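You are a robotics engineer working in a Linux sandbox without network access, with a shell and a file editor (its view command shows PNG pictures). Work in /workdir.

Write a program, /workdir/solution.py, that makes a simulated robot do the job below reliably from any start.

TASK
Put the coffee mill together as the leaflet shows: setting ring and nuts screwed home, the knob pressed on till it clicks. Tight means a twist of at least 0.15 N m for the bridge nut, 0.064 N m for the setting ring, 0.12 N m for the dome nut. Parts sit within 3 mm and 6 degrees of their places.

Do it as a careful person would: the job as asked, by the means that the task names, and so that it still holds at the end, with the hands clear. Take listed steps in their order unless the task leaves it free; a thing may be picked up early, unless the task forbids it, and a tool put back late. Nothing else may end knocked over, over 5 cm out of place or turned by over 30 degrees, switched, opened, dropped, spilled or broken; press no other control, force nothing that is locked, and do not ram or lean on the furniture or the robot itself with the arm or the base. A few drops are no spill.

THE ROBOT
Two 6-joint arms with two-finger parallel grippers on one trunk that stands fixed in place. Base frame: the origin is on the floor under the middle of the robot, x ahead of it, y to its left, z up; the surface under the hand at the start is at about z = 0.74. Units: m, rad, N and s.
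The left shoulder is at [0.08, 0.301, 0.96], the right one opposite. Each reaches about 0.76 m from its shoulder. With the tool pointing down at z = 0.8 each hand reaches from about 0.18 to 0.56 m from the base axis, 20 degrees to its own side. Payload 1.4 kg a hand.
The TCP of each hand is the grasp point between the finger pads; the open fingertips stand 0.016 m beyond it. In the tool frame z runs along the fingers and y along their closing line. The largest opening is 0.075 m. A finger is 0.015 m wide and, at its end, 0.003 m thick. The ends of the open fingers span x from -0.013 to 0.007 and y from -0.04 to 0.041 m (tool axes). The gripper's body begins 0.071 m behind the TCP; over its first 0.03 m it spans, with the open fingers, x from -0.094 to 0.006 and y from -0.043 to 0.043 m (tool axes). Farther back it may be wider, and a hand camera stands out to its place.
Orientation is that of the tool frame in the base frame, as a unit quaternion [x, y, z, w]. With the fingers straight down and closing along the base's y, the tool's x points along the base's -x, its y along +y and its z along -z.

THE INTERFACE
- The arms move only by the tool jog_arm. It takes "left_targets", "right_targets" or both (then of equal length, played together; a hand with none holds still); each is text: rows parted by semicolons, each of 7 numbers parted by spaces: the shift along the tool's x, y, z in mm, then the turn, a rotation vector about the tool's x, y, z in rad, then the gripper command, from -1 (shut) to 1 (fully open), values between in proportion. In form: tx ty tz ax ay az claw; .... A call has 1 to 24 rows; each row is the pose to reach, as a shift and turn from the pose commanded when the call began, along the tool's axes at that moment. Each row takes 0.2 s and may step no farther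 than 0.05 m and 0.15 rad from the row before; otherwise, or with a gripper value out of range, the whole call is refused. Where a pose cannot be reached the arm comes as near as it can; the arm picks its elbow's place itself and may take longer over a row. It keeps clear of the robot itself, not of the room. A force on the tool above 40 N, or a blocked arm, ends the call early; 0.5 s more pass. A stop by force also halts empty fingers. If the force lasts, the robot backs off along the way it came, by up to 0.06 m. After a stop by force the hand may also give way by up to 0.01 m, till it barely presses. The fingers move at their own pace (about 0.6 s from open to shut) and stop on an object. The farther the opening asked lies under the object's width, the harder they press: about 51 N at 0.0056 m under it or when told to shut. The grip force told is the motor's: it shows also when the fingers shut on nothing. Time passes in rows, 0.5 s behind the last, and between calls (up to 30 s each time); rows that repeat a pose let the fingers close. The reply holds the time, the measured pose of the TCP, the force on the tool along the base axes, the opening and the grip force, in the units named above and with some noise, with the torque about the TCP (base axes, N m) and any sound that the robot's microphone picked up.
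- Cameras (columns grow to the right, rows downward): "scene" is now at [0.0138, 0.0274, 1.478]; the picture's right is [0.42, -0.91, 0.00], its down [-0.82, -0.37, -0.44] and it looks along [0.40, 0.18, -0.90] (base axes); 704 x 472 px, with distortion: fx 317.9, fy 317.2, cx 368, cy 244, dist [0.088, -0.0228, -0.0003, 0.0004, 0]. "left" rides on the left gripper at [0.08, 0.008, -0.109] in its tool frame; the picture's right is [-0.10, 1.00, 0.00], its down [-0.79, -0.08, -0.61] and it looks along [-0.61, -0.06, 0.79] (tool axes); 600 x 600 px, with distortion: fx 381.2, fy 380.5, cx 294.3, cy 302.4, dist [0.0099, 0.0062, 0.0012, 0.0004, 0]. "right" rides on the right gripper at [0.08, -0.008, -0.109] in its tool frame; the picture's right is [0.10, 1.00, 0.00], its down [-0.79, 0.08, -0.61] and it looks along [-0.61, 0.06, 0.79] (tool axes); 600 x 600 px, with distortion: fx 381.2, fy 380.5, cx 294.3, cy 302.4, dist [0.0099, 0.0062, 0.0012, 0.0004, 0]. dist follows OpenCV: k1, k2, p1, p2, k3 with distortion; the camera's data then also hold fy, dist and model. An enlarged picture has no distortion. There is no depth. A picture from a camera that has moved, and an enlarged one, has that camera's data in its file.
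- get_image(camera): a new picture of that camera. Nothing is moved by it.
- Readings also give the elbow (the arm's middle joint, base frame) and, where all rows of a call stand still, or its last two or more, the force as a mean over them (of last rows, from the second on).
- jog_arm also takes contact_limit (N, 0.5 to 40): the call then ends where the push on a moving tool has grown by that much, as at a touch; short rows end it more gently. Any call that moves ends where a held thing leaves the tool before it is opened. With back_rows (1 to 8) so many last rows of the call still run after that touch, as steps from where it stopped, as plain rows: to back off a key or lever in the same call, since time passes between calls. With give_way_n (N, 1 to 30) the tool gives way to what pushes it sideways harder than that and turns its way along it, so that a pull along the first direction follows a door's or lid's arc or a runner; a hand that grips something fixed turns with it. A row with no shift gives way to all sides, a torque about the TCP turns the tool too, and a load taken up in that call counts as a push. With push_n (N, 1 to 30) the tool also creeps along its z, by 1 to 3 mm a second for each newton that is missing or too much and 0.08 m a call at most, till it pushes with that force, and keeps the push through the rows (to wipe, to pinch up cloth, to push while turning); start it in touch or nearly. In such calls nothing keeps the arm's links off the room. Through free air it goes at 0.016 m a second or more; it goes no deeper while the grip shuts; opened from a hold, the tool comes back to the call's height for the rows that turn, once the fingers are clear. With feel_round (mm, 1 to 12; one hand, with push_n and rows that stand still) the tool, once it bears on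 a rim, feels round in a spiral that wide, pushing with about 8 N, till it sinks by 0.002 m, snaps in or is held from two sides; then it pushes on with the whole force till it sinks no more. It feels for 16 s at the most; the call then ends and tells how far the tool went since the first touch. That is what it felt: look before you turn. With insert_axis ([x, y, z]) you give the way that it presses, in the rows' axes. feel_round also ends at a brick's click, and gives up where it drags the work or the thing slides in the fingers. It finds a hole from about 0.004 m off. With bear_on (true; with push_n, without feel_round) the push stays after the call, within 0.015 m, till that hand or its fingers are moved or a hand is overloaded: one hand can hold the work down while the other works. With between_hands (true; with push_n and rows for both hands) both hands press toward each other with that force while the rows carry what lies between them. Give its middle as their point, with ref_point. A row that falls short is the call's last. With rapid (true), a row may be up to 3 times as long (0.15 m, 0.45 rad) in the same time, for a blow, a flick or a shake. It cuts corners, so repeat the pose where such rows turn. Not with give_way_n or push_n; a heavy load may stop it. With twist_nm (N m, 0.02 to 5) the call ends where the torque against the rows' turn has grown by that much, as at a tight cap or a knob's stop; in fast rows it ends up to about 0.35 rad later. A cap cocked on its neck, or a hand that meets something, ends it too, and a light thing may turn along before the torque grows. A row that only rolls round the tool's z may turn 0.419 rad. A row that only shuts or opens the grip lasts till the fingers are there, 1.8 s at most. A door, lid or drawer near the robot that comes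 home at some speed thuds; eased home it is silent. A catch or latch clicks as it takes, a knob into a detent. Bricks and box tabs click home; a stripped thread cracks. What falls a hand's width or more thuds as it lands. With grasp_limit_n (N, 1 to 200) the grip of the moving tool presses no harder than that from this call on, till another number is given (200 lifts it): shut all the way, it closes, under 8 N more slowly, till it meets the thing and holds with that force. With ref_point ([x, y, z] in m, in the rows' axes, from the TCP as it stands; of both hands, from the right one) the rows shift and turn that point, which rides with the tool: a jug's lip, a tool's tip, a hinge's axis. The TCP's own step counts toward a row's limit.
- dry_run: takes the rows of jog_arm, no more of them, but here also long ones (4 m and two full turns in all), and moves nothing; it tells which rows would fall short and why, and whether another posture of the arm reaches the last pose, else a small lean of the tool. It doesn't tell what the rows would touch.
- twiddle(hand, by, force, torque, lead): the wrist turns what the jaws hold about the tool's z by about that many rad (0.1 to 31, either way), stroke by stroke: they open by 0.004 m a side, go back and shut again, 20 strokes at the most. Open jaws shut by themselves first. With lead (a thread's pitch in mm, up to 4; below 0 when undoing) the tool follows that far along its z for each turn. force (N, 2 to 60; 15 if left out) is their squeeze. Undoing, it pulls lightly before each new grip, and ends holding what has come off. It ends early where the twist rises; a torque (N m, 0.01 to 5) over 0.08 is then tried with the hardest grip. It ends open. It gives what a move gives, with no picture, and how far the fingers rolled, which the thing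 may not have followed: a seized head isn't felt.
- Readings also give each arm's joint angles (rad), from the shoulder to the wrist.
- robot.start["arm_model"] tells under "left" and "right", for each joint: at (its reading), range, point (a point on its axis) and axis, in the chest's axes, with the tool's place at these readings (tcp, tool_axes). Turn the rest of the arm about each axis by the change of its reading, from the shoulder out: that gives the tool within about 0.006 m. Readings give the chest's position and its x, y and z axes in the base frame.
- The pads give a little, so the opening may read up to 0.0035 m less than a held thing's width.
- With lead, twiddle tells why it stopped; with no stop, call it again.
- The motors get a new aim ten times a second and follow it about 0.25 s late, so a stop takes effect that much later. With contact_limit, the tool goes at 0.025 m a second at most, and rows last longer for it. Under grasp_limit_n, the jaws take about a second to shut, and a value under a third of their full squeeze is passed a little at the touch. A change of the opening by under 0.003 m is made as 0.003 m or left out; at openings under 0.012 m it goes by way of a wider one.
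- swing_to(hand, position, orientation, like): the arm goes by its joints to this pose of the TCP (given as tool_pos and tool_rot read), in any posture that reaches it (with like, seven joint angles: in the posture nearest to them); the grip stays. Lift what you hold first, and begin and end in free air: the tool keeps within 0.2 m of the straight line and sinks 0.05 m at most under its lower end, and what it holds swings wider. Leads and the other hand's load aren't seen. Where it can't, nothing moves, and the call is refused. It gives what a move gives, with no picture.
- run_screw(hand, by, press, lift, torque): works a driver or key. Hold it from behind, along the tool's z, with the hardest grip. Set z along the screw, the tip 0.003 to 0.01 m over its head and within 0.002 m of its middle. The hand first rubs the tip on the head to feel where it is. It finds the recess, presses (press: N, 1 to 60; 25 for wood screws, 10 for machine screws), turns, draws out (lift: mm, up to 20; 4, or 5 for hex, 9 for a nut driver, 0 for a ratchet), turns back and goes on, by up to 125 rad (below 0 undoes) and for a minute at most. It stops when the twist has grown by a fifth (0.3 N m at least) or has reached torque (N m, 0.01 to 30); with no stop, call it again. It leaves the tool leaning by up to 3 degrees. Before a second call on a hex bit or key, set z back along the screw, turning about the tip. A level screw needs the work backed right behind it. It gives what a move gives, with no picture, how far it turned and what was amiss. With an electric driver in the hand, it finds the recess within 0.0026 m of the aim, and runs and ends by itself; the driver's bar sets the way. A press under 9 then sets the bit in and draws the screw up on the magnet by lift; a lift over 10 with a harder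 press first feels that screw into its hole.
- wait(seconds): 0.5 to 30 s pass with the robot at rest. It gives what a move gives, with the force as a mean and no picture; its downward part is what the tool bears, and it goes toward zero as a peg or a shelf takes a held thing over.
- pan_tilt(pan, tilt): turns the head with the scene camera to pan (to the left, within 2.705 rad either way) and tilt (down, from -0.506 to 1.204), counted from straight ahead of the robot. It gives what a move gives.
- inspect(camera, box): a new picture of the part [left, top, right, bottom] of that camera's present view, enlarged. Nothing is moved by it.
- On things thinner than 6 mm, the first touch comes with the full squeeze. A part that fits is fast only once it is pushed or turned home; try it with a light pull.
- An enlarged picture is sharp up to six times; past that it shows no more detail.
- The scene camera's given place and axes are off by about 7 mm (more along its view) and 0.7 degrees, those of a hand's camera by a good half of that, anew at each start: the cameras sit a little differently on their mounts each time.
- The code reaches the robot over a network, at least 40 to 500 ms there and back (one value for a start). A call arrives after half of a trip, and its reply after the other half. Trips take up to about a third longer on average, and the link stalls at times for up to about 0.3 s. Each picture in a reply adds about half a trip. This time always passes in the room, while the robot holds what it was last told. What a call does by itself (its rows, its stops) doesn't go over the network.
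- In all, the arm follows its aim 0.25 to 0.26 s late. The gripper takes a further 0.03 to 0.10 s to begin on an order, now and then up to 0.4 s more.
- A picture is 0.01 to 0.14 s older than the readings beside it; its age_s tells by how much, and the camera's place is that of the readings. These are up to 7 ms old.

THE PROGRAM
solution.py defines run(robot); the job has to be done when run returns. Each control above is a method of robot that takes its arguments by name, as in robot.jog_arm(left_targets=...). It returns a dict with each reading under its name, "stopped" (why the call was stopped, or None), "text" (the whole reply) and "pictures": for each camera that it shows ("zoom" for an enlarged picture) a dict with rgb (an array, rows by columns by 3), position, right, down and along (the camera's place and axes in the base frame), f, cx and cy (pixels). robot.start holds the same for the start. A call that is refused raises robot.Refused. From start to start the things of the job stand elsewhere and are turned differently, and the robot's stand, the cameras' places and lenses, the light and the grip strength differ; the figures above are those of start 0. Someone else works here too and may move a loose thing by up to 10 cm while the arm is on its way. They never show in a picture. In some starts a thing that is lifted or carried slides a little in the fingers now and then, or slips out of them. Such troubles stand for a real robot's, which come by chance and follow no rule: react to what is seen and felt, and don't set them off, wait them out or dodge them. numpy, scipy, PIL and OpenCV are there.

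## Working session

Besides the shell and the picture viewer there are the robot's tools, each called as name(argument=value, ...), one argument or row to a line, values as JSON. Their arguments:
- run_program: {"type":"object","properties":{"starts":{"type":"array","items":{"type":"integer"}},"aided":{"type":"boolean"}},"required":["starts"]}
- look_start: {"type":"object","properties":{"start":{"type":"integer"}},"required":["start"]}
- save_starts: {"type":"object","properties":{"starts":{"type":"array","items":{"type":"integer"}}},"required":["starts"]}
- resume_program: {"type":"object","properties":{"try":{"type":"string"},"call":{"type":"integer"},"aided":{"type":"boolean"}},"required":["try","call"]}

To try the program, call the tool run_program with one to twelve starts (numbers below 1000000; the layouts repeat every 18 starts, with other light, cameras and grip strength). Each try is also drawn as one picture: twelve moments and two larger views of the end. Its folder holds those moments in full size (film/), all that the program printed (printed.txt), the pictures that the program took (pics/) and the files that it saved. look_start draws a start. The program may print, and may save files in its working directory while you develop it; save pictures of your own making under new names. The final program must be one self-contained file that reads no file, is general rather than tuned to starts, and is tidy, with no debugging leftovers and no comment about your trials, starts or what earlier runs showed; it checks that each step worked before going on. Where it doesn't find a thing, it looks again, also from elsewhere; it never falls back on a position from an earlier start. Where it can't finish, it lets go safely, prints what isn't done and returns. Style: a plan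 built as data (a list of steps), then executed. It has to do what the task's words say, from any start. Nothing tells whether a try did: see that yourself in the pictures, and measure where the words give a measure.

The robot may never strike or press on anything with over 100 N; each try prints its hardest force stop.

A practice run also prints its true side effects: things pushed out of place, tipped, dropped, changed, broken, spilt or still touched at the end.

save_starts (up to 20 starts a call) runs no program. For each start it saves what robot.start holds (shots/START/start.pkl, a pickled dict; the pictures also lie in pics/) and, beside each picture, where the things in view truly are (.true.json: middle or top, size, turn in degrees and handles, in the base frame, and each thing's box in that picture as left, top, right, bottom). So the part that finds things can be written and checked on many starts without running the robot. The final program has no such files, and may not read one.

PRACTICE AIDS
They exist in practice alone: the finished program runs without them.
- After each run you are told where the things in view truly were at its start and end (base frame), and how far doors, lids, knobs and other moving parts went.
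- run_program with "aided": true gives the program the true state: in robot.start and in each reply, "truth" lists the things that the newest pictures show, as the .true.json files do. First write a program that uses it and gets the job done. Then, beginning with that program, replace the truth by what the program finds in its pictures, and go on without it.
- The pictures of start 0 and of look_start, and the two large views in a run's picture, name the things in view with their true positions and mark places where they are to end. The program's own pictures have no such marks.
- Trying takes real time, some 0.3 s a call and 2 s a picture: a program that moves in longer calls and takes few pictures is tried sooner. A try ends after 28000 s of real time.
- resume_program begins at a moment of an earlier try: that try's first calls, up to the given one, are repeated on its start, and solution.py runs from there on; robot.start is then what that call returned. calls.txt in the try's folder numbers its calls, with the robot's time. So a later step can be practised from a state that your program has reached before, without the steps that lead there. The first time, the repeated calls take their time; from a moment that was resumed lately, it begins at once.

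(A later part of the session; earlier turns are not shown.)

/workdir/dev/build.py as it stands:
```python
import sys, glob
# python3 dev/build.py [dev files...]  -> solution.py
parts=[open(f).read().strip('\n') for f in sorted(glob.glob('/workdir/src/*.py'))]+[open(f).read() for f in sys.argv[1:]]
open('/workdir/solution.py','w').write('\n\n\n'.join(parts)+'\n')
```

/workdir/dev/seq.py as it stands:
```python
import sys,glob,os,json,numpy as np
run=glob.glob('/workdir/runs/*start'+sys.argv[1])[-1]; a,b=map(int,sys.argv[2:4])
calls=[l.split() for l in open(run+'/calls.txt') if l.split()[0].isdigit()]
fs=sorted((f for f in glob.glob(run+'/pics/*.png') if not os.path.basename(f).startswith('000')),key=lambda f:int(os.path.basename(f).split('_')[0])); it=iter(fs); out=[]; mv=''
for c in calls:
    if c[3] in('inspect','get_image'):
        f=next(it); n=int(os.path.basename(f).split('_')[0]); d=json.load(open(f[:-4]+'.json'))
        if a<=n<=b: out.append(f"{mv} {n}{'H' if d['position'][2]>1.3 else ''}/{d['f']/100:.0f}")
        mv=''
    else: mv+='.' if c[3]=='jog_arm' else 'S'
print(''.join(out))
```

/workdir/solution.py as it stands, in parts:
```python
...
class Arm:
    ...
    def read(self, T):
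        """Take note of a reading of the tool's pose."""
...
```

resume_program(
  try="038_start181",
  call=872,
  aided=true,
)

```text
start 181: the program ran to its end; ended at 1338 s after 0 calls; force stops 0; side effects: none; picture: runs/042_start181/film.png
truly, at the start (base frame, m): mill case middle [0.369, 0.241, 0.804], turned -130.0 degrees; grounds drawer middle [0.409, 0.624, 0.772], turned -45.0 degrees; ring burr middle [0.526, 0.393, 0.755], turned 30.0 degrees; burr spindle middle [0.39, 0.445, 0.802], turned -79.0 degrees; bearing bridge middle [0.293, 0.437, 0.763], turned -89.0 degrees; spindle bush middle [0.532, 0.053, 0.748], turned 38.0 degrees; thrust washer middle [0.44, -0.021, 0.76], turned -89.0 degrees; lock washer middle [0.351, 0.056, 0.76], turned -89.0 degrees; mill crank middle [0.353, -0.062, 0.772], turned -89.0 degrees; bridge nut middle [0.441, 0.377, 0.755], turned 120.0 degrees; bridge nut middle [0.188, 0.456, 0.745], turned -69.0 degrees; setting ring middle [0.538, -0.094, 0.744], turned 95.0 degrees; dome nut middle [0.385, 0.068, 0.758], turned -173.0 degrees; crank knob middle [0.281, -0.069, 0.763], turned -107.0 degrees; burr parts board middle [0.358, 0.5, 0.749], turned -89.0 degrees; crank parts board middle [0.348, -0.036, 0.752], turned -89.0 degrees
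truly, at the end (base frame, m): mill case middle [0.331, 0.201, 0.804], turned 120.0 degrees; grounds drawer middle [0.351, 0.213, 0.772], turned 120.0 degrees; ring burr middle [0.331, 0.201, 0.811], turned 164.0 degrees; burr spindle middle [0.332, 0.201, 0.845], turned 103.0 degrees; mill funnel middle [0.331, 0.202, 0.83], turned -137.0 degrees; bearing bridge middle [0.332, 0.201, 0.852], turned 119.0 degrees; spindle bush middle [0.332, 0.201, 0.857], turned -173.0 degrees; thrust washer middle [0.331, 0.201, 0.866], turned -68.0 degrees; lock washer middle [0.35, 0.056, 0.76], turned -89.0 degrees; mill crank middle [0.352, -0.062, 0.772], turned -89.0 degrees; bridge nut middle [0.306, 0.245, 0.862], turned 38.0 degrees; bridge nut middle [0.356, 0.157, 0.862], turned 10.0 degrees; setting ring middle [0.332, 0.201, 0.872], turned -123.0 degrees; dome nut middle [0.385, 0.068, 0.758], turned -173.0 degrees; crank knob middle [0.274, -0.068, 0.762], turned -169.0 degrees; burr parts board middle [0.358, 0.5, 0.749], turned -89.0 degrees
getattr(self.robot, control)(**arguments)
  File "solution.py", line 3116, in f
    if Dev.t>CFG.get('tmax',2400): raise RuntimeError('time cap')
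             ^^^
NameError: name 'CFG' is not defined

873 cpu 2 t 0
```

```bash
cd /workdir; sed -i '1i CFG={"tmax":3400}' dev/exp30.py; python3 dev/build.py dev/hooks.py dev/exp30.py
```

```text
(no output)
```

resume_program(
  try="038_start181",
  call=872,
  aided=true,
)

```text
start 181: the program ran to its end; ended at 1605 s after 225 calls; force stops 0; side effects: none; picture: runs/043_start181/film.png
truly, at the start (base frame, m): mill case middle [0.369, 0.241, 0.804], turned -130.0 degrees; grounds drawer middle [0.409, 0.624, 0.772], turned -45.0 degrees; ring burr middle [0.526, 0.393, 0.755], turned 30.0 degrees; burr spindle middle [0.39, 0.445, 0.802], turned -79.0 degrees; bearing bridge middle [0.293, 0.437, 0.763], turned -89.0 degrees; spindle bush middle [0.532, 0.053, 0.748], turned 38.0 degrees; thrust washer middle [0.44, -0.021, 0.76], turned -89.0 degrees; lock washer middle [0.351, 0.056, 0.76], turned -89.0 degrees; mill crank middle [0.353, -0.062, 0.772], turned -89.0 degrees; bridge nut middle [0.441, 0.377, 0.755], turned 120.0 degrees; bridge nut middle [0.188, 0.456, 0.745], turned -69.0 degrees; setting ring middle [0.538, -0.094, 0.744], turned 95.0 degrees; dome nut middle [0.385, 0.068, 0.758], turned -173.0 degrees; crank knob middle [0.281, -0.069, 0.763], turned -107.0 degrees; burr parts board middle [0.358, 0.5, 0.749], turned -89.0 degrees; crank parts board middle [0.348, -0.036, 0.752], turned -89.0 degrees
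truly, at the end (base frame, m): mill case middle [0.331, 0.201, 0.804], turned 120.0 degrees; grounds drawer middle [0.351, 0.213, 0.772], turned 120.0 degrees; ring burr middle [0.331, 0.201, 0.811], turned 164.0 degrees; burr spindle middle [0.331, 0.201, 0.845], turned 88.0 degrees; mill funnel middle [0.331, 0.202, 0.83], turned -137.0 degrees; bearing bridge middle [0.332, 0.201, 0.852], turned 119.0 degrees; lock washer middle [0.331, 0.201, 0.877], turned 123.0 degrees; mill crank middle [0.33, 0.161, 0.89], turned -92.0 degrees; bridge nut middle [0.306, 0.245, 0.862], turned 38.0 degrees; bridge nut middle [0.356, 0.157, 0.862], turned 10.0 degrees; setting ring middle [0.331, 0.201, 0.872], turned -138.0 degrees; dome nut middle [0.331, 0.201, 0.902], turned 130.0 degrees; crank knob middle [0.274, -0.068, 0.762], turned -169.0 degrees; crank parts board middle [0.348, -0.036, 0.752], turned -89.0 degrees; burr parts board middle [0.358, 0.5, 0.749], turned -89.0 degrees; mill leaflet middle [0.705, 0.13, 0.873], turned -82.0 degrees
897 placed [130.98   1.39   0.43] drag [ 25.21 -44.31   0.  ]
934 now [82.28  2.6   0.41]
Trying again, as no way to bring the lock washer to its place.
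1084 FELT [-1.9] sd [[0.64]] err [-0.19  0.61  1.06] -> [ 0.3   0.27 -0.71]
1097 done
1097 cpu 40 t 1605.0
```

```bash
cd /workdir; grep -E 'PASSED|BLOCKED|took|ROUTE|TROUBLE|STEP|FELT|STOP' runs/043_start181/log.txt | cut -c1-170; awk '$1>=1074 && $1<=1092' runs/043_start181/log.txt | grep -E 'dome|settle|glide' | cut -c1-150
```

```text
 872    0.0 ROUTE lock washer left lean 1 direct [-0.62  0.79  1.57  0.79  0.01 -0.62] 0.4s
 885 1354.1 took lock washer 0.0229 35.0 [ 0.5 -0.  -1.4 -0.   0.1  0. ]
 934 1402.2 STEP 13
 934 1402.2 TROUBLE no way to bring the lock washer to its place
 968 1434.0 ROUTE lock washer left lean 0 direct [ 0.17  0.3   2.54  0.31  0.01 -1.13] 0.8s
 987 1457.8 took lock washer 0.0226 34.4 [-0.1 -0.   0.2  0.   0.   0. ]
 998 1492.0 PASSED 157.3 [-0.1 -1.6  7.7 -0.2 -0.3  0. ] Mz 0.03 F [-0.4  1.5  1.7] lead [-3.  6.  7. -4. -2. -3.] open 0.0226 34.3
1011 1503.0 PASSED 147 [ 0.7  0.6  9.5 -0.3 -0.1  0. ] Mz -0.03 F [0.5 0.6 1.4] lead [ 0.  9.  6. -6. -3. -3.] open 0.0226 34.7
1016 1507.0 STEP 14
1027 1523.6 ROUTE crank left lean 1 direct [-0.89  0.97  1.21  0.96  0.01  0.67] 0.2s
1039 1538.0 took crank 0.0229 34.6 [-0.2 -0.  -0.1 -0.   0.4  0.1]
1051 1555.1 PASSED 157.3 [ 0.9  0.   7.1 -0.1 -0.1  0.1] Mz 0.04 F [-0.5 -0.7  0.3] lead [ 5.  5.  4. -3.  7.  4.] open 0.0229 34.2
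1058 1561.1 PASSED 147 [-0.6 -0.9  6.5  0.2  0.  -0.2] Mz 0.03 F [0.3 0.9 1.3] lead [-6. 12.  6. -0. -5. -4.] open 0.0229 34.8
1063 1565.8 STEP 15
1063 1565.8 ROUTE dome nut left lean 1 direct [-0.52  0.83  1.53  0.8   0.   -0.99] 0.3s
1076 1580.6 took dome nut 0.0165 34.5 [1.2 0.  0.5 0.  0.7 0. ]
1084 1593.3 FELT [-1.9] sd [[0.64]] err [-0.19  0.61  1.06] -> [ 0.3   0.27 -0.71]
1092 1600.6 PASSED 157.3 [ 0.9  0.4  3.7 -0.2 -0.3  0. ] Mz -0.01 F [ 2.  -0.9  6.7] lead [ -1.  11.  17. -19.  -1.  -3.] open 0.0165 34.7
1074 1578.3       + dome nut       n196 q0.61 s 0.4 mv [-0.3  0.1 -0.4  0.4  0.6 -1. ] err 4.8 -1.2 0.4 tilt 1.1/0
1075 1579.4    settle True 1 [ 1.  -0.7 -1.1 -0.2 -0.2 -0.1] -> [-0.9  0.6 -0.5 -0.3  0.6  0. ]
1076 1580.6 took dome nut 0.0165 34.5 [1.2 0.  0.5 0.  0.7 0. ]
1078 1582.2       + dome nut       n166 q0.63 s 3.3 mv [-0.2 -0.9 -0.5  1.  -0.7 -0.5] err 5.3 -0.5 -0.4 tilt 1.8/0
1078 1582.2 LIFTED dome nut [ 2.2 -0.1  0.6  0.5  1.4 -0. ] Mz 0.0 F [-1.8  1.7 -2.7] lead [ -3. -19. -11.  10.  -3.  -4.] open 0.0165 34.4
1081 1588.9       + dome nut       n128 q0.79 s 0.3 mv [ 0.  -0.2 -0.   0.8  0.1  0.1] err 3.7 -0.9 1.0 tilt 0.7/1
1083 1590.7       + dome nut       n167 q0.69 s 0.1 mv [ 0.  -0.1 -0.1  0.4  0.   0. ] err 4.3 0.1 0.2 tilt 0.9/1
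1083 1590.7 LINED dome nut [ 0.7 -0.1  0.5 -0.3 -0.8 -0. ] z 161.8
1087 1595.5       + dome nut       n162 q0.72 s 0.2 mv [-0.  -0.  -0.2  0.4 -0.  -0. ] err 4.5 -0.3 -0.8 tilt 0.5/2
1090 1598.3    settle True 3 [ 0.5 -1.4  1.  -0.1 -0.4 -0. ] -> [ 0.4  0.5 -0.4  0.  -0.   0.2]
1091 1598.3       + dome nut       n166 q0.72 s 0.1 mv [-0.  -0.  -0.2  0.3 -0.1 -0.1] err 4.5 -0.9 -0.3 tilt 0.2/2
1091 1598.3 LINED dome nut [ 0.5  0.2 -0.4  0.1 -0.1 -0. ] z 160.2
```

View /workdir/runs/043_start181/film.png

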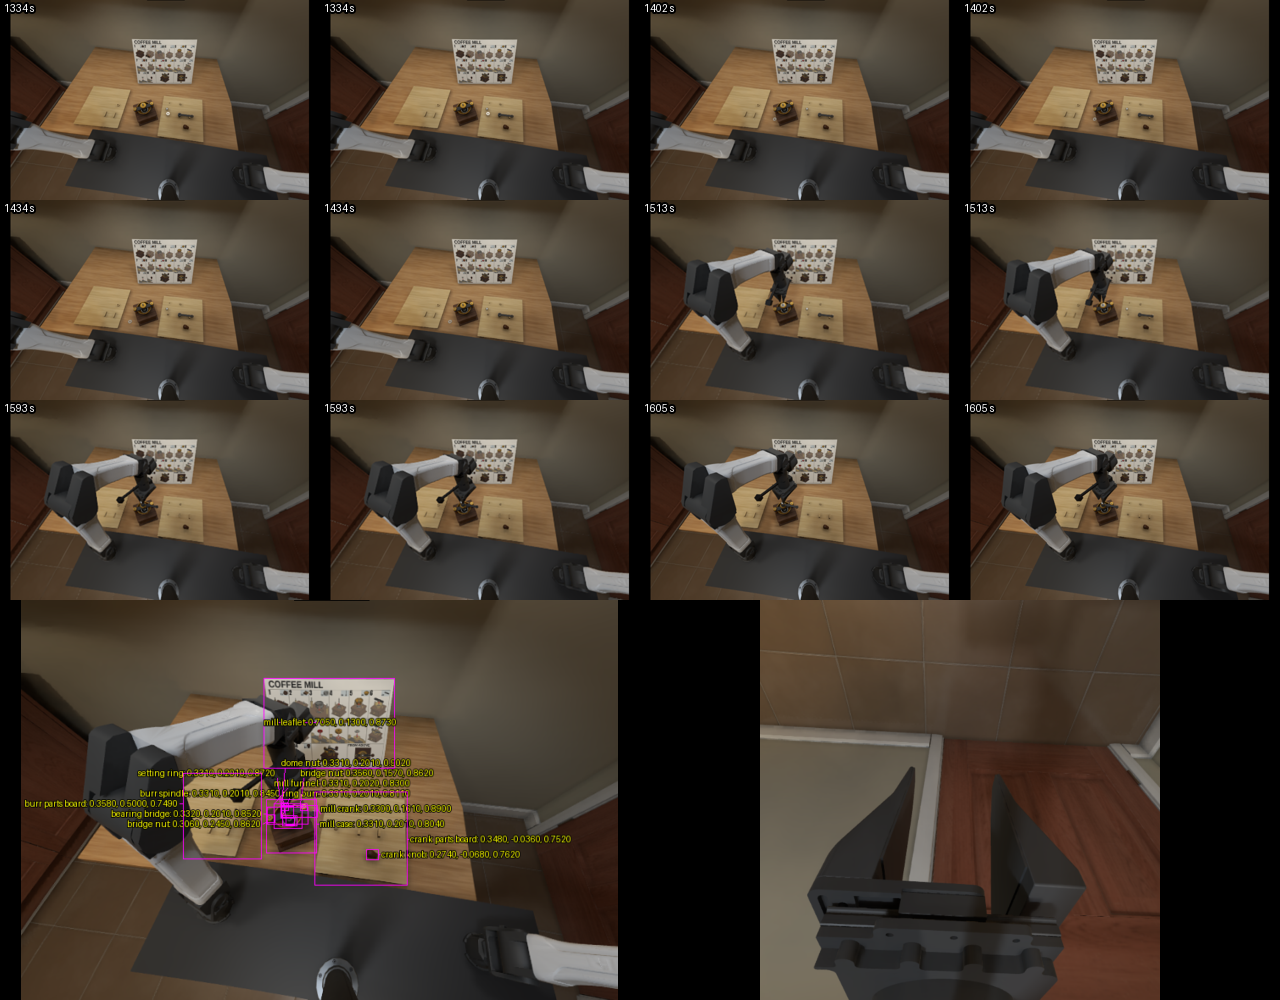

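```bash
cd /workdir && python3 dev/build.py && cp solution.py dev/solution_044.py && cp -r src dev/src_044 && grep -c 'Dev\.\|truth' solution.py; python3 -c "
import ast;ast.parse(open('solution.py').read())"
```

```text
0
```

run_program(
  starts=[1012,1013,1014,1015,1016,1017,1018,1019,1020,1021,1022,1023],
)

```text
start 1012: the program ran to its end; ended at 2384 s after 1316 calls; force stops 0; side effects: none; picture: runs/044_start1012/film.png
truly, at the start (base frame, m): mill case middle [0.274, 0.14, 0.804], turned -73.0 degrees; grounds drawer middle [0.47, 0.541, 0.77], turned 107.0 degrees; ring burr middle [0.485, 0.324, 0.759], turned -121.0 degrees; burr spindle middle [0.447, 0.261, 0.802], turned 154.0 degrees; mill funnel middle [0.242, 0.499, 0.768], turned -36.0 degrees; bearing bridge middle [0.297, 0.33, 0.763], turned -94.0 degrees; spindle bush middle [0.526, -0.059, 0.75], turned 88.0 degrees; thrust washer middle [0.447, -0.136, 0.76], turned -90.0 degrees; lock washer middle [0.359, -0.058, 0.76], turned -90.0 degrees; mill crank middle [0.359, -0.176, 0.772], turned -90.0 degrees; bridge nut middle [0.376, 0.365, 0.755], turned -48.0 degrees; bridge nut middle [0.197, 0.289, 0.745], turned 82.0 degrees; setting ring middle [0.308, -0.193, 0.754], turned -119.0 degrees; dome nut middle [0.241, -0.217, 0.758], turned 26.0 degrees; crank knob middle [0.574, -0.139, 0.752], turned 167.0 degrees; crank parts board middle [0.355, -0.15, 0.752], turned -90.0 degrees
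truly, at the end (base frame, m): mill case middle [0.335, 0.137, 0.804], turned 105.0 degrees; grounds drawer middle [0.358, 0.143, 0.772], turned 105.0 degrees; ring burr middle [0.335, 0.136, 0.811], turned 76.0 degrees; burr spindle middle [0.336, 0.137, 0.845], turned 102.0 degrees; mill funnel middle [0.335, 0.136, 0.83], turned -8.0 degrees; bearing bridge middle [0.335, 0.137, 0.852], turned 104.0 degrees; spindle bush middle [0.335, 0.137, 0.857], turned 82.0 degrees; thrust washer middle [0.335, 0.137, 0.866], turned -174.0 degrees; lock washer middle [0.336, 0.136, 0.877], turned -101.0 degrees; mill crank middle [0.326, 0.175, 0.892], turned 104.0 degrees; bridge nut middle [0.322, 0.186, 0.862], turned -4.0 degrees; bridge nut middle [0.348, 0.087, 0.862], turned -75.0 degrees; setting ring middle [0.336, 0.137, 0.871], turned 87.0 degrees; dome nut middle [0.336, 0.137, 0.897], turned -102.0 degrees; crank knob middle [0.316, 0.216, 0.906], turned 67.0 degrees
The bridge nut 1 is tight, with 0.27 N m.
The bridge nut 2 is tight, with 0.30 N m.
The setting ring is tight, with 0.24 N m.
The dome nut is tight, with 0.24 N m.
The mill is put together.

start 1013: the program ran to its end; ended at 2312 s after 1389 calls; force stops 0; side effects: none; picture: runs/044_start1013/film.png
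truly, at the start (base frame, m): mill case middle [0.411, 0.076, 0.804], turned 166.0 degrees; grounds drawer middle [0.498, 0.481, 0.772], turned 1.0 degrees; ring burr middle [0.54, 0.295, 0.759], turned 37.0 degrees; burr spindle middle [0.483, 0.193, 0.792], turned 44.0 degrees; mill funnel middle [0.347, 0.512, 0.763], turned -173.0 degrees; bearing bridge middle [0.339, 0.288, 0.763], turned -90.0 degrees; spindle bush middle [0.586, -0.121, 0.748], turned 103.0 degrees; thrust washer middle [0.497, -0.186, 0.76], turned -90.0 degrees; lock washer middle [0.409, -0.108, 0.76], turned -90.0 degrees; mill crank middle [0.409, -0.225, 0.772], turned -90.0 degrees; bridge nut middle [0.24, 0.326, 0.745], turned 169.0 degrees; bridge nut middle [0.279, 0.34, 0.755], turned 88.0 degrees; setting ring middle [0.497, -0.27, 0.754], turned -90.0 degrees; dome nut middle [0.243, -0.276, 0.748], turned -119.0 degrees; crank knob middle [0.603, -0.19, 0.753], turned -45.0 degrees; crank parts board middle [0.405, -0.2, 0.752], turned -90.0 degrees
truly, at the end (base frame, m): mill case middle [0.341, 0.103, 0.804], turned 90.0 degrees; grounds drawer middle [0.363, 0.104, 0.772], turned 90.0 degrees; ring burr middle [0.341, 0.104, 0.811], turned 10.0 degrees; burr spindle middle [0.341, 0.103, 0.845], turned -3.0 degrees; mill funnel middle [0.341, 0.104, 0.83], turned 68.0 degrees; bearing bridge middle [0.341, 0.103, 0.852], turned 90.0 degrees; spindle bush middle [0.341, 0.103, 0.857], turned -31.0 degrees; thrust washer middle [0.341, 0.103, 0.866], turned -52.0 degrees; lock washer middle [0.341, 0.103, 0.877], turned -106.0 degrees; mill crank middle [0.341, 0.143, 0.892], turned 90.0 degrees; bridge nut middle [0.341, 0.052, 0.862], turned -8.0 degrees; bridge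 nut middle [0.341, 0.154, 0.862], turned -170.0 degrees; setting ring middle [0.341, 0.103, 0.871], turned -91.0 degrees; dome nut middle [0.341, 0.103, 0.897], turned -135.0 degrees; crank knob middle [0.341, 0.185, 0.906], turned 100.0 degrees
The bridge nut 1 is tight, with 0.31 N m.
The bridge nut 2 is tight, with 0.35 N m.
The setting ring is tight, with 0.20 N m.
Trying again, as the lock washer is not seen on its seat.
The dome nut is tight, with 0.28 N m.
The mill is put together.

start 1014: the program ran to its end; ended at 2310 s after 1489 calls; force stops 0; side effects: none; picture: runs/044_start1014/film.png
truly, at the start (base frame, m): mill case middle [0.435, 0.115, 0.804], turned -113.0 degrees; grounds drawer middle [0.483, 0.479, 0.772], turned -77.0 degrees; ring burr middle [0.551, 0.309, 0.759], turned 17.0 degrees; burr spindle middle [0.35, 0.611, 0.748], turned 4.0 degrees; mill funnel middle [0.262, 0.538, 0.764], turned -168.0 degrees; bearing bridge middle [0.339, 0.338, 0.763], turned -90.0 degrees; spindle bush middle [0.491, -0.073, 0.757], turned -24.0 degrees; thrust washer middle [0.497, -0.136, 0.76], turned -90.0 degrees; lock washer middle [0.409, -0.058, 0.76], turned -90.0 degrees; mill crank middle [0.409, -0.176, 0.772], turned -90.0 degrees; bridge nut middle [0.233, 0.307, 0.745], turned -103.0 degrees; bridge nut middle [0.369, 0.448, 0.755], turned -69.0 degrees; setting ring middle [0.464, -0.205, 0.754], turned -170.0 degrees; dome nut middle [0.278, -0.248, 0.758], turned -156.0 degrees; crank knob middle [0.597, -0.157, 0.752], turned -61.0 degrees; burr parts board middle [0.405, 0.4, 0.749], turned -90.0 degrees
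truly, at the end (base frame, m): mill case middle [0.348, 0.121, 0.804], turned 120.0 degrees; grounds drawer middle [0.368, 0.133, 0.772], turned 120.0 degrees; ring burr middle [0.348, 0.121, 0.811], turned -137.0 degrees; burr spindle middle [0.348, 0.121, 0.845], turned -154.0 degrees; mill funnel middle [0.347, 0.121, 0.83], turned 78.0 degrees; bearing bridge middle [0.349, 0.121, 0.852], turned 120.0 degrees; spindle bush middle [0.348, 0.121, 0.857], turned 150.0 degrees; thrust washer middle [0.348, 0.121, 0.866], turned -163.0 degrees; lock washer middle [0.348, 0.121, 0.877], turned 153.0 degrees; mill crank middle [0.329, 0.155, 0.892], turned 120.0 degrees; bridge nut middle [0.374, 0.077, 0.862], turned 115.0 degrees; bridge nut middle [0.323, 0.165, 0.862], turned -84.0 degrees; setting ring middle [0.348, 0.121, 0.871], turned -91.0 degrees; dome nut middle [0.348, 0.121, 0.897], turned -179.0 degrees; crank knob middle [0.307, 0.192, 0.906], turned -36.0 degrees
Trying again, as the bridge nut 1 is not between the fingers.
The bridge nut 1 is tight, with 0.32 N m.
The bridge nut 2 is tight, with 0.26 N m.
The setting ring is tight, with 0.19 N m.
The dome nut is tight, with 0.22 N m.
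The mill is put together.

start 1015: the program ran to its end; ended at 3027 s after 1730 calls; force stops 0; side effects: none; picture: runs/044_start1015/film.png
truly, at the start (base frame, m): mill case middle [0.39, 0.01, 0.804], turned -103.0 degrees; grounds drawer middle [0.443, 0.42, 0.772], turned 54.0 degrees; ring burr middle [0.536, 0.238, 0.759], turned 145.0 degrees; burr spindle middle [0.396, 0.241, 0.802], turned -97.0 degrees; mill funnel middle [0.271, 0.39, 0.768], turned -22.0 degrees; bearing bridge middle [0.348, 0.202, 0.763], turned -79.0 degrees; thrust washer middle [0.497, -0.236, 0.76], turned -90.0 degrees; lock washer middle [0.409, -0.158, 0.76], turned -90.0 degrees; mill crank middle [0.409, -0.276, 0.772], turned -90.0 degrees; bridge nut middle [0.279, 0.147, 0.755], turned 92.0 degrees; bridge nut middle [0.536, 0.151, 0.75], turned -85.0 degrees; setting ring middle [0.461, -0.317, 0.754], turned -117.0 degrees; dome nut middle [0.265, -0.2, 0.758], turned -76.0 degrees; crank knob middle [0.318, -0.202, 0.762], turned 47.0 degrees; burr parts board middle [0.402, 0.275, 0.749], turned -79.0 degrees; crank parts board middle [0.405, -0.25, 0.752], turned -90.0 degrees
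truly, at the end (base frame, m): mill case middle [0.343, 0.028, 0.804], turned 120.0 degrees; ring burr middle [0.343, 0.028, 0.811], turned -105.0 degrees; burr spindle middle [0.343, 0.028, 0.845], turned 121.0 degrees; mill funnel middle [0.343, 0.029, 0.83], turned -7.0 degrees; bearing bridge middle [0.343, 0.028, 0.852], turned -61.0 degrees; lock washer middle [0.343, 0.028, 0.877], turned 97.0 degrees; mill crank middle [0.409, -0.276, 0.772], turned -90.0 degrees; bridge nut middle [0.368, -0.016, 0.862], turned -143.0 degrees; bridge nut middle [0.318, 0.072, 0.862], turned 46.0 degrees; setting ring middle [0.343, 0.028, 0.872], turned -45.0 degrees; dome nut middle [0.265, -0.2, 0.758], turned -76.0 degrees; crank knob middle [0.318, -0.202, 0.762], turned 47.0 degrees
The bridge nut 1 is tight, with 0.31 N m.
The bridge nut 2 is tight, with 0.32 N m.
The setting ring is tight, with 0.24 N m.
Trying again, as the lock washer is not seen on its seat.
Trying again, as the lock washer is nowhere to be seen.
Trying again, as the lock washer is nowhere to be seen.
Trying again, as the lock washer is nowhere to be seen.
Trying again, as the lock washer is nowhere to be seen.
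Trying again, as the lock washer is nowhere to be seen.
Trying again, as the lock washer is nowhere to be seen.
Stopped, as the lock washer is nowhere to be seen. Not done: lock washer, crank, dome nut, knob, drawer

start 1016: the program ran to its end; ended at 2128 s after 1376 calls; force stops 0; side effects: none; picture: runs/044_start1016/film.png
truly, at the start (base frame, m): mill case middle [0.344, 0.054, 0.804], turned -13.0 degrees; grounds drawer middle [0.403, 0.461, 0.769], turned 161.0 degrees; ring burr middle [0.533, 0.213, 0.749], turned 178.0 degrees; burr spindle middle [0.359, 0.292, 0.758], turned -136.0 degrees; mill funnel middle [0.245, 0.391, 0.768], turned 34.0 degrees; bearing bridge middle [0.294, 0.242, 0.763], turned -91.0 degrees; spindle bush middle [0.504, -0.169, 0.757], turned 170.0 degrees; thrust washer middle [0.447, -0.236, 0.76], turned -90.0 degrees; lock washer middle [0.359, -0.158, 0.76], turned -90.0 degrees; mill crank middle [0.359, -0.276, 0.772], turned -90.0 degrees; bridge nut middle [0.243, 0.175, 0.755], turned -36.0 degrees; bridge nut middle [0.427, 0.196, 0.755], turned 107.0 degrees; setting ring middle [0.526, -0.227, 0.744], turned -28.0 degrees; dome nut middle [0.285, -0.433, 0.749], turned 172.0 degrees; crank knob middle [0.422, -0.306, 0.763], turned 56.0 degrees; crank parts board middle [0.355, -0.25, 0.752], turned -90.0 degrees
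truly, at the end (base frame, m): mill case middle [0.336, 0.075, 0.804], turned 105.0 degrees; grounds drawer middle [0.358, 0.081, 0.772], turned 104.0 degrees; ring burr middle [0.336, 0.075, 0.811], turned 162.0 degrees; burr spindle middle [0.335, 0.075, 0.845], turned 11.0 degrees; mill funnel middle [0.335, 0.076, 0.83], turned 70.0 degrees; bearing bridge middle [0.336, 0.075, 0.852], turned -76.0 degrees; spindle bush middle [0.336, 0.075, 0.857], turned -16.0 degrees; thrust washer middle [0.336, 0.075, 0.866], turned -53.0 degrees; lock washer middle [0.336, 0.075, 0.877], turned -131.0 degrees; mill crank middle [0.326, 0.113, 0.892], turned 104.0 degrees; bridge nut middle [0.323, 0.124, 0.862], turned 98.0 degrees; bridge nut middle [0.349, 0.025, 0.862], turned 142.0 degrees; setting ring middle [0.335, 0.075, 0.871], turned 160.0 degrees; dome nut middle [0.335, 0.075, 0.897], turned -85.0 degrees; crank knob middle [0.315, 0.154, 0.906], turned 115.0 degrees
The bridge nut 1 is tight, with 0.32 N m.
The bridge nut 2 is tight, with 0.33 N m.
The setting ring is tight, with 0.23 N m.
The dome nut is tight, with 0.21 N m.
The mill is put together.

start 1017: the program ran to its end; ended at 2826 s after 1528 calls; force stops 0; side effects: none; picture: runs/044_start1017/film.png
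truly, at the start (base frame, m): mill case middle [0.426, 0.083, 0.804], turned 133.0 degrees; grounds drawer middle [0.546, 0.515, 0.769], turned -122.0 degrees; ring burr middle [0.582, 0.335, 0.759], turned 108.0 degrees; burr spindle middle [0.523, 0.324, 0.802], turned -10.0 degrees; mill funnel middle [0.368, 0.499, 0.766], turned 71.0 degrees; bearing bridge middle [0.389, 0.288, 0.763], turned -90.0 degrees; spindle bush middle [0.637, -0.31, 0.748], turned -67.0 degrees; thrust washer middle [0.547, -0.186, 0.76], turned -90.0 degrees; lock washer middle [0.459, -0.108, 0.76], turned -90.0 degrees; mill crank middle [0.459, -0.225, 0.772], turned -90.0 degrees; bridge nut middle [0.289, 0.241, 0.745], turned 62.0 degrees; bridge nut middle [0.534, 0.223, 0.755], turned -23.0 degrees; setting ring middle [0.65, -0.201, 0.744], turned -93.0 degrees; dome nut middle [0.336, -0.172, 0.758], turned -122.0 degrees; crank knob middle [0.411, -0.25, 0.763], turned 62.0 degrees; crank parts board middle [0.455, -0.2, 0.752], turned -90.0 degrees
truly, at the end (base frame, m): mill case middle [0.339, 0.101, 0.804], turned 106.0 degrees; grounds drawer middle [0.361, 0.107, 0.772], turned 106.0 degrees; ring burr middle [0.339, 0.101, 0.811], turned 17.0 degrees; burr spindle middle [0.339, 0.101, 0.845], turned -167.0 degrees; mill funnel middle [0.338, 0.101, 0.83], turned -16.0 degrees; bearing bridge middle [0.34, 0.1, 0.852], turned 105.0 degrees; spindle bush middle [0.339, 0.101, 0.857], turned 2.0 degrees; thrust washer middle [0.339, 0.101, 0.866], turned -35.0 degrees; lock washer middle [0.339, 0.1, 0.877], turned -157.0 degrees; mill crank middle [0.328, 0.139, 0.892], turned 106.0 degrees; bridge nut middle [0.353, 0.052, 0.862], turned -92.0 degrees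; bridge nut middle [0.325, 0.15, 0.862], turned -4.0 degrees; setting ring middle [0.339, 0.101, 0.871], turned -173.0 degrees; dome nut middle [0.339, 0.101, 0.897], turned 149.0 degrees; crank knob middle [0.316, 0.18, 0.906], turned 127.0 degrees
The bridge nut 1 is tight, with 0.28 N m.
The bridge nut 2 is tight, with 0.34 N m.
The setting ring is tight, with 0.24 N m.
The dome nut is tight, with 0.24 N m.
Trying again, as the pin of the crank is not seen.
The mill is put together.

start 1018: the program ran to its end; ended at 2180 s after 1627 calls; force stops 0; side effects: none; picture: runs/044_start1018/film.png
truly, at the start (base frame, m): mill case middle [0.498, 0.117, 0.804], turned 74.0 degrees; grounds drawer middle [0.51, 0.508, 0.772], turned -50.0 degrees; ring burr middle [0.596, 0.35, 0.759], turned 9.0 degrees; burr spindle middle [0.337, 0.556, 0.792], turned 151.0 degrees; mill funnel middle [0.315, 0.48, 0.768], turned 175.0 degrees; bearing bridge middle [0.389, 0.338, 0.763], turned -90.0 degrees; spindle bush middle [0.591, -0.093, 0.757], turned -149.0 degrees; thrust washer middle [0.562, -0.147, 0.76], turned -91.0 degrees; lock washer middle [0.475, -0.068, 0.76], turned -91.0 degrees; mill crank middle [0.473, -0.186, 0.772], turned -91.0 degrees; bridge nut middle [0.488, 0.377, 0.755], turned -36.0 degrees; bridge nut middle [0.329, 0.399, 0.755], turned -51.0 degrees; setting ring middle [0.409, -0.145, 0.754], turned -126.0 degrees; dome nut middle [0.422, 0.007, 0.748], turned 141.0 degrees; crank knob middle [0.357, -0.226, 0.762], turned 175.0 degrees; burr parts board middle [0.455, 0.4, 0.749], turned -90.0 degrees
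truly, at the end (base frame, m): mill case middle [0.352, 0.147, 0.804], turned 122.0 degrees; grounds drawer middle [0.372, 0.159, 0.772], turned 122.0 degrees; ring burr middle [0.352, 0.147, 0.811], turned 76.0 degrees; burr spindle middle [0.352, 0.147, 0.845], turned 120.0 degrees; mill funnel middle [0.352, 0.147, 0.83], turned 87.0 degrees; bearing bridge middle [0.352, 0.146, 0.852], turned -58.0 degrees; spindle bush middle [0.352, 0.147, 0.857], turned -42.0 degrees; thrust washer middle [0.352, 0.147, 0.866], turned -45.0 degrees; lock washer middle [0.352, 0.147, 0.877], turned -36.0 degrees; mill crank middle [0.331, 0.18, 0.892], turned 122.0 degrees; bridge nut middle [0.325, 0.19, 0.862], turned -168.0 degrees; bridge nut middle [0.379, 0.104, 0.862], turned 166.0 degrees; setting ring middle [0.352, 0.147, 0.871], turned -127.0 degrees; dome nut middle [0.352, 0.147, 0.897], turned -110.0 degrees; crank knob middle [0.309, 0.216, 0.906], turned -47.0 degrees
The bridge nut 1 is tight, with 0.40 N m.
The bridge nut 2 is tight, with 0.26 N m.
Trying again, as the setting ring has slipped out of the fingers.
The setting ring is tight, with 0.22 N m.
Trying again, as no way to bring the lock washer to its place.
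The dome nut is tight, with 0.26 N m.
The mill is put together.

start 1019: the program ran to its end; ended at 1974 s after 1405 calls; force stops 0; side effects: none; picture: runs/044_start1019/film.png
truly, at the start (base frame, m): mill case middle [0.368, 0.23, 0.804], turned 133.0 degrees; grounds drawer middle [0.418, 0.655, 0.77], turned 64.0 degrees; ring burr middle [0.546, 0.5, 0.759], turned -161.0 degrees; burr spindle middle [0.264, 0.486, 0.802], turned -117.0 degrees; mill funnel middle [0.272, 0.578, 0.768], turned 37.0 degrees; bearing bridge middle [0.341, 0.433, 0.763], turned -86.0 degrees; spindle bush middle [0.57, 0.037, 0.757], turned -51.0 degrees; thrust washer middle [0.523, -0.033, 0.76], turned -93.0 degrees; lock washer middle [0.439, 0.049, 0.76], turned -93.0 degrees; mill crank middle [0.434, -0.068, 0.772], turned -93.0 degrees; bridge nut middle [0.548, 0.386, 0.755], turned 143.0 degrees; bridge nut middle [0.265, 0.366, 0.755], turned 91.0 degrees; setting ring middle [0.563, -0.129, 0.754], turned 35.0 degrees; dome nut middle [0.301, -0.116, 0.758], turned 30.0 degrees; crank knob middle [0.341, -0.078, 0.767], turned -93.0 degrees; burr parts board middle [0.403, 0.499, 0.749], turned -86.0 degrees
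truly, at the end (base frame, m): mill case middle [0.337, 0.191, 0.804], turned 89.0 degrees; grounds drawer middle [0.36, 0.19, 0.772], turned 89.0 degrees; ring burr middle [0.337, 0.19, 0.811], turned -148.0 degrees; burr spindle middle [0.337, 0.19, 0.845], turned -3.0 degrees; mill funnel middle [0.337, 0.191, 0.83], turned -71.0 degrees; bearing bridge middle [0.337, 0.191, 0.852], turned -91.0 degrees; spindle bush middle [0.337, 0.191, 0.857], turned -82.0 degrees; lock washer middle [0.337, 0.19, 0.877], turned 100.0 degrees; mill crank middle [0.338, 0.23, 0.892], turned 89.0 degrees; bridge nut middle [0.337, 0.14, 0.862], turned -22.0 degrees; bridge nut middle [0.338, 0.242, 0.862], turned 109.0 degrees; setting ring middle [0.337, 0.19, 0.871], turned -39.0 degrees; dome nut middle [0.337, 0.19, 0.897], turned -11.0 degrees; crank knob middle [0.339, 0.272, 0.906], turned 90.0 degrees; burr parts board middle [0.403, 0.499, 0.749], turned -86.0 degrees
The bridge nut 1 is tight, with 0.26 N m.
The bridge nut 2 is tight, with 0.32 N m.
The setting ring is tight, with 0.21 N m.
Trying again, as the crank has slipped out of the fingers.
The dome nut is tight, with 0.22 N m.
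The mill is put together.

start 1020: the program ran to its end; ended at 2178 s after 1434 calls; force stops 0; side effects: none; picture: runs/044_start1020/film.png
truly, at the start (base frame, m): mill case middle [0.419, 0.003, 0.804], turned 86.0 degrees; grounds drawer middle [0.55, 0.458, 0.77], turned 110.0 degrees; ring burr middle [0.628, 0.291, 0.749], turned -107.0 degrees; burr spindle middle [0.379, 0.362, 0.802], turned 0.0 degrees; mill funnel middle [0.585, 0.151, 0.765], turned -103.0 degrees; bearing bridge middle [0.389, 0.238, 0.763], turned -90.0 degrees; spindle bush middle [0.605, -0.173, 0.757], turned 117.0 degrees; thrust washer middle [0.572, -0.263, 0.76], turned -98.0 degrees; lock washer middle [0.495, -0.174, 0.76], turned -98.0 degrees; mill crank middle [0.479, -0.29, 0.772], turned -98.0 degrees; bridge nut middle [0.457, 0.238, 0.755], turned 159.0 degrees; bridge nut middle [0.401, 0.461, 0.745], turned 178.0 degrees; setting ring middle [0.621, -0.305, 0.754], turned -82.0 degrees; dome nut middle [0.283, -0.179, 0.748], turned -128.0 degrees; crank knob middle [0.394, -0.236, 0.763], turned 166.0 degrees; crank parts board middle [0.479, -0.264, 0.752], turned -98.0 degrees
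truly, at the end (base frame, m): mill case middle [0.331, 0.068, 0.804], turned 105.0 degrees; grounds drawer middle [0.353, 0.074, 0.772], turned 104.0 degrees; ring burr middle [0.33, 0.068, 0.811], turned -79.0 degrees; burr spindle middle [0.331, 0.068, 0.845], turned -169.0 degrees; mill funnel middle [0.331, 0.068, 0.83], turned -95.0 degrees; bearing bridge middle [0.331, 0.068, 0.852], turned 104.0 degrees; spindle bush middle [0.331, 0.068, 0.857], turned 162.0 degrees; thrust washer middle [0.331, 0.068, 0.866], turned 90.0 degrees; lock washer middle [0.331, 0.068, 0.877], turned 76.0 degrees; mill crank middle [0.321, 0.106, 0.892], turned 104.0 degrees; bridge nut middle [0.318, 0.118, 0.862], turned 161.0 degrees; bridge nut middle [0.344, 0.019, 0.862], turned 180.0 degrees; setting ring middle [0.331, 0.068, 0.871], turned -109.0 degrees; dome nut middle [0.331, 0.068, 0.897], turned 99.0 degrees; crank knob middle [0.311, 0.147, 0.906], turned 96.0 degrees
The bridge nut 1 is tight, with 0.29 N m.
The bridge nut 2 is tight, with 0.34 N m.
The setting ring is tight, with 0.30 N m.
The dome nut is tight, with 0.21 N m.
The mill is put together.

start 1021: the program ran to its end; ended at 2379 s after 1640 calls; force stops 0; side effects: none; picture: runs/044_start1021/film.png
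truly, at the start (base frame, m): mill case middle [0.473, 0.107, 0.804], turned -105.0 degrees; grounds drawer middle [0.618, 0.539, 0.771], turned -13.0 degrees; ring burr middle [0.641, 0.35, 0.759], turned 17.0 degrees; burr spindle middle [0.314, 0.22, 0.746], turned 116.0 degrees; mill funnel middle [0.418, 0.511, 0.768], turned -30.0 degrees; bearing bridge middle [0.463, 0.336, 0.763], turned -92.0 degrees; spindle bush middle [0.644, -0.04, 0.757], turned 179.0 degrees; thrust washer middle [0.597, -0.136, 0.76], turned -90.0 degrees; lock washer middle [0.509, -0.058, 0.76], turned -90.0 degrees; mill crank middle [0.509, -0.175, 0.772], turned -90.0 degrees; bridge nut middle [0.404, 0.417, 0.755], turned -4.0 degrees; bridge nut middle [0.575, 0.245, 0.75], turned 14.0 degrees; setting ring middle [0.646, -0.23, 0.754], turned 169.0 degrees; dome nut middle [0.589, -0.306, 0.749], turned 0.0 degrees; crank knob middle [0.402, -0.157, 0.762], turned -116.0 degrees; burr parts board middle [0.532, 0.395, 0.749], turned -92.0 degrees
truly, at the end (base frame, m): mill case middle [0.383, 0.134, 0.804], turned 0.0 degrees; grounds drawer middle [0.384, 0.111, 0.772], turned 0.0 degrees; ring burr middle [0.384, 0.134, 0.811], turned -62.0 degrees; burr spindle middle [0.383, 0.134, 0.845], turned -93.0 degrees; mill funnel middle [0.384, 0.134, 0.83], turned -137.0 degrees; bearing bridge middle [0.384, 0.134, 0.852], turned -1.0 degrees; lock washer middle [0.383, 0.134, 0.877], turned 130.0 degrees; mill crank middle [0.423, 0.134, 0.892], turned 0.0 degrees; bridge nut middle [0.434, 0.134, 0.862], turned -78.0 degrees; bridge nut middle [0.332, 0.134, 0.862], turned 87.0 degrees; setting ring middle [0.383, 0.134, 0.871], turned 175.0 degrees; dome nut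 middle [0.383, 0.134, 0.897], turned -15.0 degrees; crank knob middle [0.465, 0.134, 0.906], turned -120.0 degrees
Trying again, as the bridge nut 1 has slipped out of the fingers.
The bridge nut 1 is tight, with 0.34 N m.
Trying again, as the bridge nut 2 has slipped out of the fingers.
The bridge nut 2 is tight, with 0.33 N m.
The setting ring is tight, with 0.24 N m.
Trying again, as the lock washer is not between the fingers.
The dome nut is tight, with 0.24 N m.
The mill is put together.

start 1022: the program ran to its end; ended at 2031 s after 1476 calls; force stops 0; side effects: none; picture: runs/044_start1022/film.png
truly, at the start (base frame, m): mill case middle [0.307, 0.142, 0.804], turned -108.0 degrees; grounds drawer middle [0.404, 0.56, 0.77], turned 150.0 degrees; ring burr middle [0.45, 0.431, 0.759], turned -123.0 degrees; burr spindle middle [0.344, 0.369, 0.802], turned -119.0 degrees; mill funnel middle [0.271, 0.476, 0.768], turned -90.0 degrees; bearing bridge middle [0.289, 0.338, 0.763], turned -90.0 degrees; spindle bush middle [0.475, -0.077, 0.757], turned -105.0 degrees; thrust washer middle [0.454, -0.152, 0.76], turned -105.0 degrees; lock washer middle [0.39, -0.053, 0.76], turned -105.0 degrees; mill crank middle [0.359, -0.167, 0.772], turned -105.0 degrees; bridge nut middle [0.228, 0.398, 0.755], turned -27.0 degrees; setting ring middle [0.413, -0.2, 0.754], turned 131.0 degrees; dome nut middle [0.264, -0.094, 0.758], turned 11.0 degrees; crank knob middle [0.319, -0.106, 0.762], turned 146.0 degrees; crank parts board middle [0.362, -0.141, 0.752], turned -105.0 degrees; burr parts board middle [0.355, 0.4, 0.749], turned -90.0 degrees
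truly, at the end (base frame, m): mill case middle [0.35, 0.142, 0.804], turned 121.0 degrees; grounds drawer middle [0.37, 0.153, 0.772], turned 121.0 degrees; ring burr middle [0.35, 0.142, 0.811], turned 107.0 degrees; burr spindle middle [0.35, 0.142, 0.845], turned 118.0 degrees; mill funnel middle [0.35, 0.142, 0.83], turned -118.0 degrees; bearing bridge middle [0.35, 0.142, 0.852], turned -60.0 degrees; spindle bush middle [0.35, 0.142, 0.857], turned -112.0 degrees; thrust washer middle [0.35, 0.142, 0.866], turned 161.0 degrees; lock washer middle [0.35, 0.141, 0.877], turned 112.0 degrees; mill crank middle [0.329, 0.175, 0.892], turned 121.0 degrees; bridge nut middle [0.324, 0.185, 0.862], turned 162.0 degrees; bridge nut middle [0.377, 0.098, 0.862], turned 130.0 degrees; setting ring middle [0.35, 0.142, 0.871], turned 16.0 degrees; dome nut middle [0.35, 0.142, 0.897], turned -61.0 degrees; crank knob middle [0.307, 0.211, 0.906], turned 44.0 degrees; burr parts board middle [0.355, 0.4, 0.749], turned -90.0 degrees
Trying again, as the spindle has slipped out of the fingers.
The bridge nut 1 is tight, with 0.37 N m.
The bridge nut 2 is tight, with 0.27 N m.
The setting ring is tight, with 0.23 N m.
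Trying again, as the left arm was stopped on its way.
The setting ring is tight, with 0.21 N m.
The dome nut is tight, with 0.25 N m.
The mill is put together.

start 1023: the program ran to its end; ended at 1933 s after 1259 calls; force stops 0; side effects: none; picture: runs/044_start1023/film.png
truly, at the start (base frame, m): mill case middle [0.393, 0.212, 0.804], turned 165.0 degrees; grounds drawer middle [0.48, 0.538, 0.772], turned -102.0 degrees; burr spindle middle [0.287, 0.464, 0.802], turned 145.0 degrees; mill funnel middle [0.309, 0.665, 0.763], turned -133.0 degrees; bearing bridge middle [0.339, 0.438, 0.763], turned -90.0 degrees; spindle bush middle [0.575, 0.041, 0.748], turned 35.0 degrees; thrust washer middle [0.504, -0.039, 0.76], turned -88.0 degrees; lock washer middle [0.413, 0.036, 0.76], turned -88.0 degrees; mill crank middle [0.417, -0.081, 0.772], turned -88.0 degrees; bridge nut middle [0.234, 0.456, 0.745], turned 15.0 degrees; bridge nut middle [0.303, 0.548, 0.755], turned -95.0 degrees; setting ring middle [0.569, -0.009, 0.751], turned -166.0 degrees; dome nut middle [0.36, 0.081, 0.758], turned -83.0 degrees; crank knob middle [0.318, -0.049, 0.763], turned 83.0 degrees; burr parts board middle [0.405, 0.5, 0.749], turned -90.0 degrees; crank parts board middle [0.412, -0.056, 0.752], turned -88.0 degrees
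truly, at the end (base frame, m): mill case middle [0.346, 0.189, 0.804], turned 105.0 degrees; grounds drawer middle [0.368, 0.196, 0.772], turned 105.0 degrees; ring burr middle [0.346, 0.189, 0.811], turned 60.0 degrees; burr spindle middle [0.346, 0.189, 0.845], turned -169.0 degrees; mill funnel middle [0.346, 0.189, 0.83], turned 135.0 degrees; bearing bridge middle [0.346, 0.189, 0.852], turned 104.0 degrees; spindle bush middle [0.346, 0.189, 0.857], turned 74.0 degrees; thrust washer middle [0.346, 0.189, 0.866], turned 95.0 degrees; lock washer middle [0.346, 0.188, 0.877], turned 50.0 degrees; mill crank middle [0.336, 0.227, 0.892], turned 105.0 degrees; bridge nut middle [0.359, 0.14, 0.862], turned 126.0 degrees; bridge nut middle [0.333, 0.238, 0.862], turned -48.0 degrees; setting ring middle [0.346, 0.189, 0.871], turned 165.0 degrees; dome nut middle [0.346, 0.189, 0.897], turned 94.0 degrees; crank knob middle [0.325, 0.268, 0.906], turned -76.0 degrees; burr parts board middle [0.405, 0.5, 0.749], turned -90.0 degrees
The bridge nut 1 is tight, with 0.30 N m.
The bridge nut 2 is tight, with 0.38 N m.
The setting ring is tight, with 0.26 N m.
Trying again, as the lock washer is not between the fingers.
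The dome nut is tight, with 0.22 N m.
The mill is put together.
```

```bash
cd /workdir; cmp solution.py dev/solution_044.py && echo same; for s in 1015 1013; do python3 dev/seq.py $s 700 1150 | tr ' ' '\n' | awk '{a[NR]=$0} /H\/3/ && !f {f=NR} END{for(i=f-34;i<=f;i++) printf "%s ",a[i]; print ""}'; done
```

```text
same
949/8....... 957/8...... 964/8....... 972/8....... 981/8......... 991/8...... 998/8....... 1006/8......... 1016/8........................... 1045/4 1046/11S..S...S. 1056/4 1057/11. 1059/11. 1062/11... 1066/11... 1070/11S.. 1074/4. 1076/8... 1080/8.. 1083/8... 1087/8....... 1095/8.. 1098/8.. 1101/8.. 1104/11S.. 1108/4 1109/11S. 1112/4 1113/11S. 1116/4 1117/11S..S... 1126/4 1127/11S...S 1133H/3 
                                   
```

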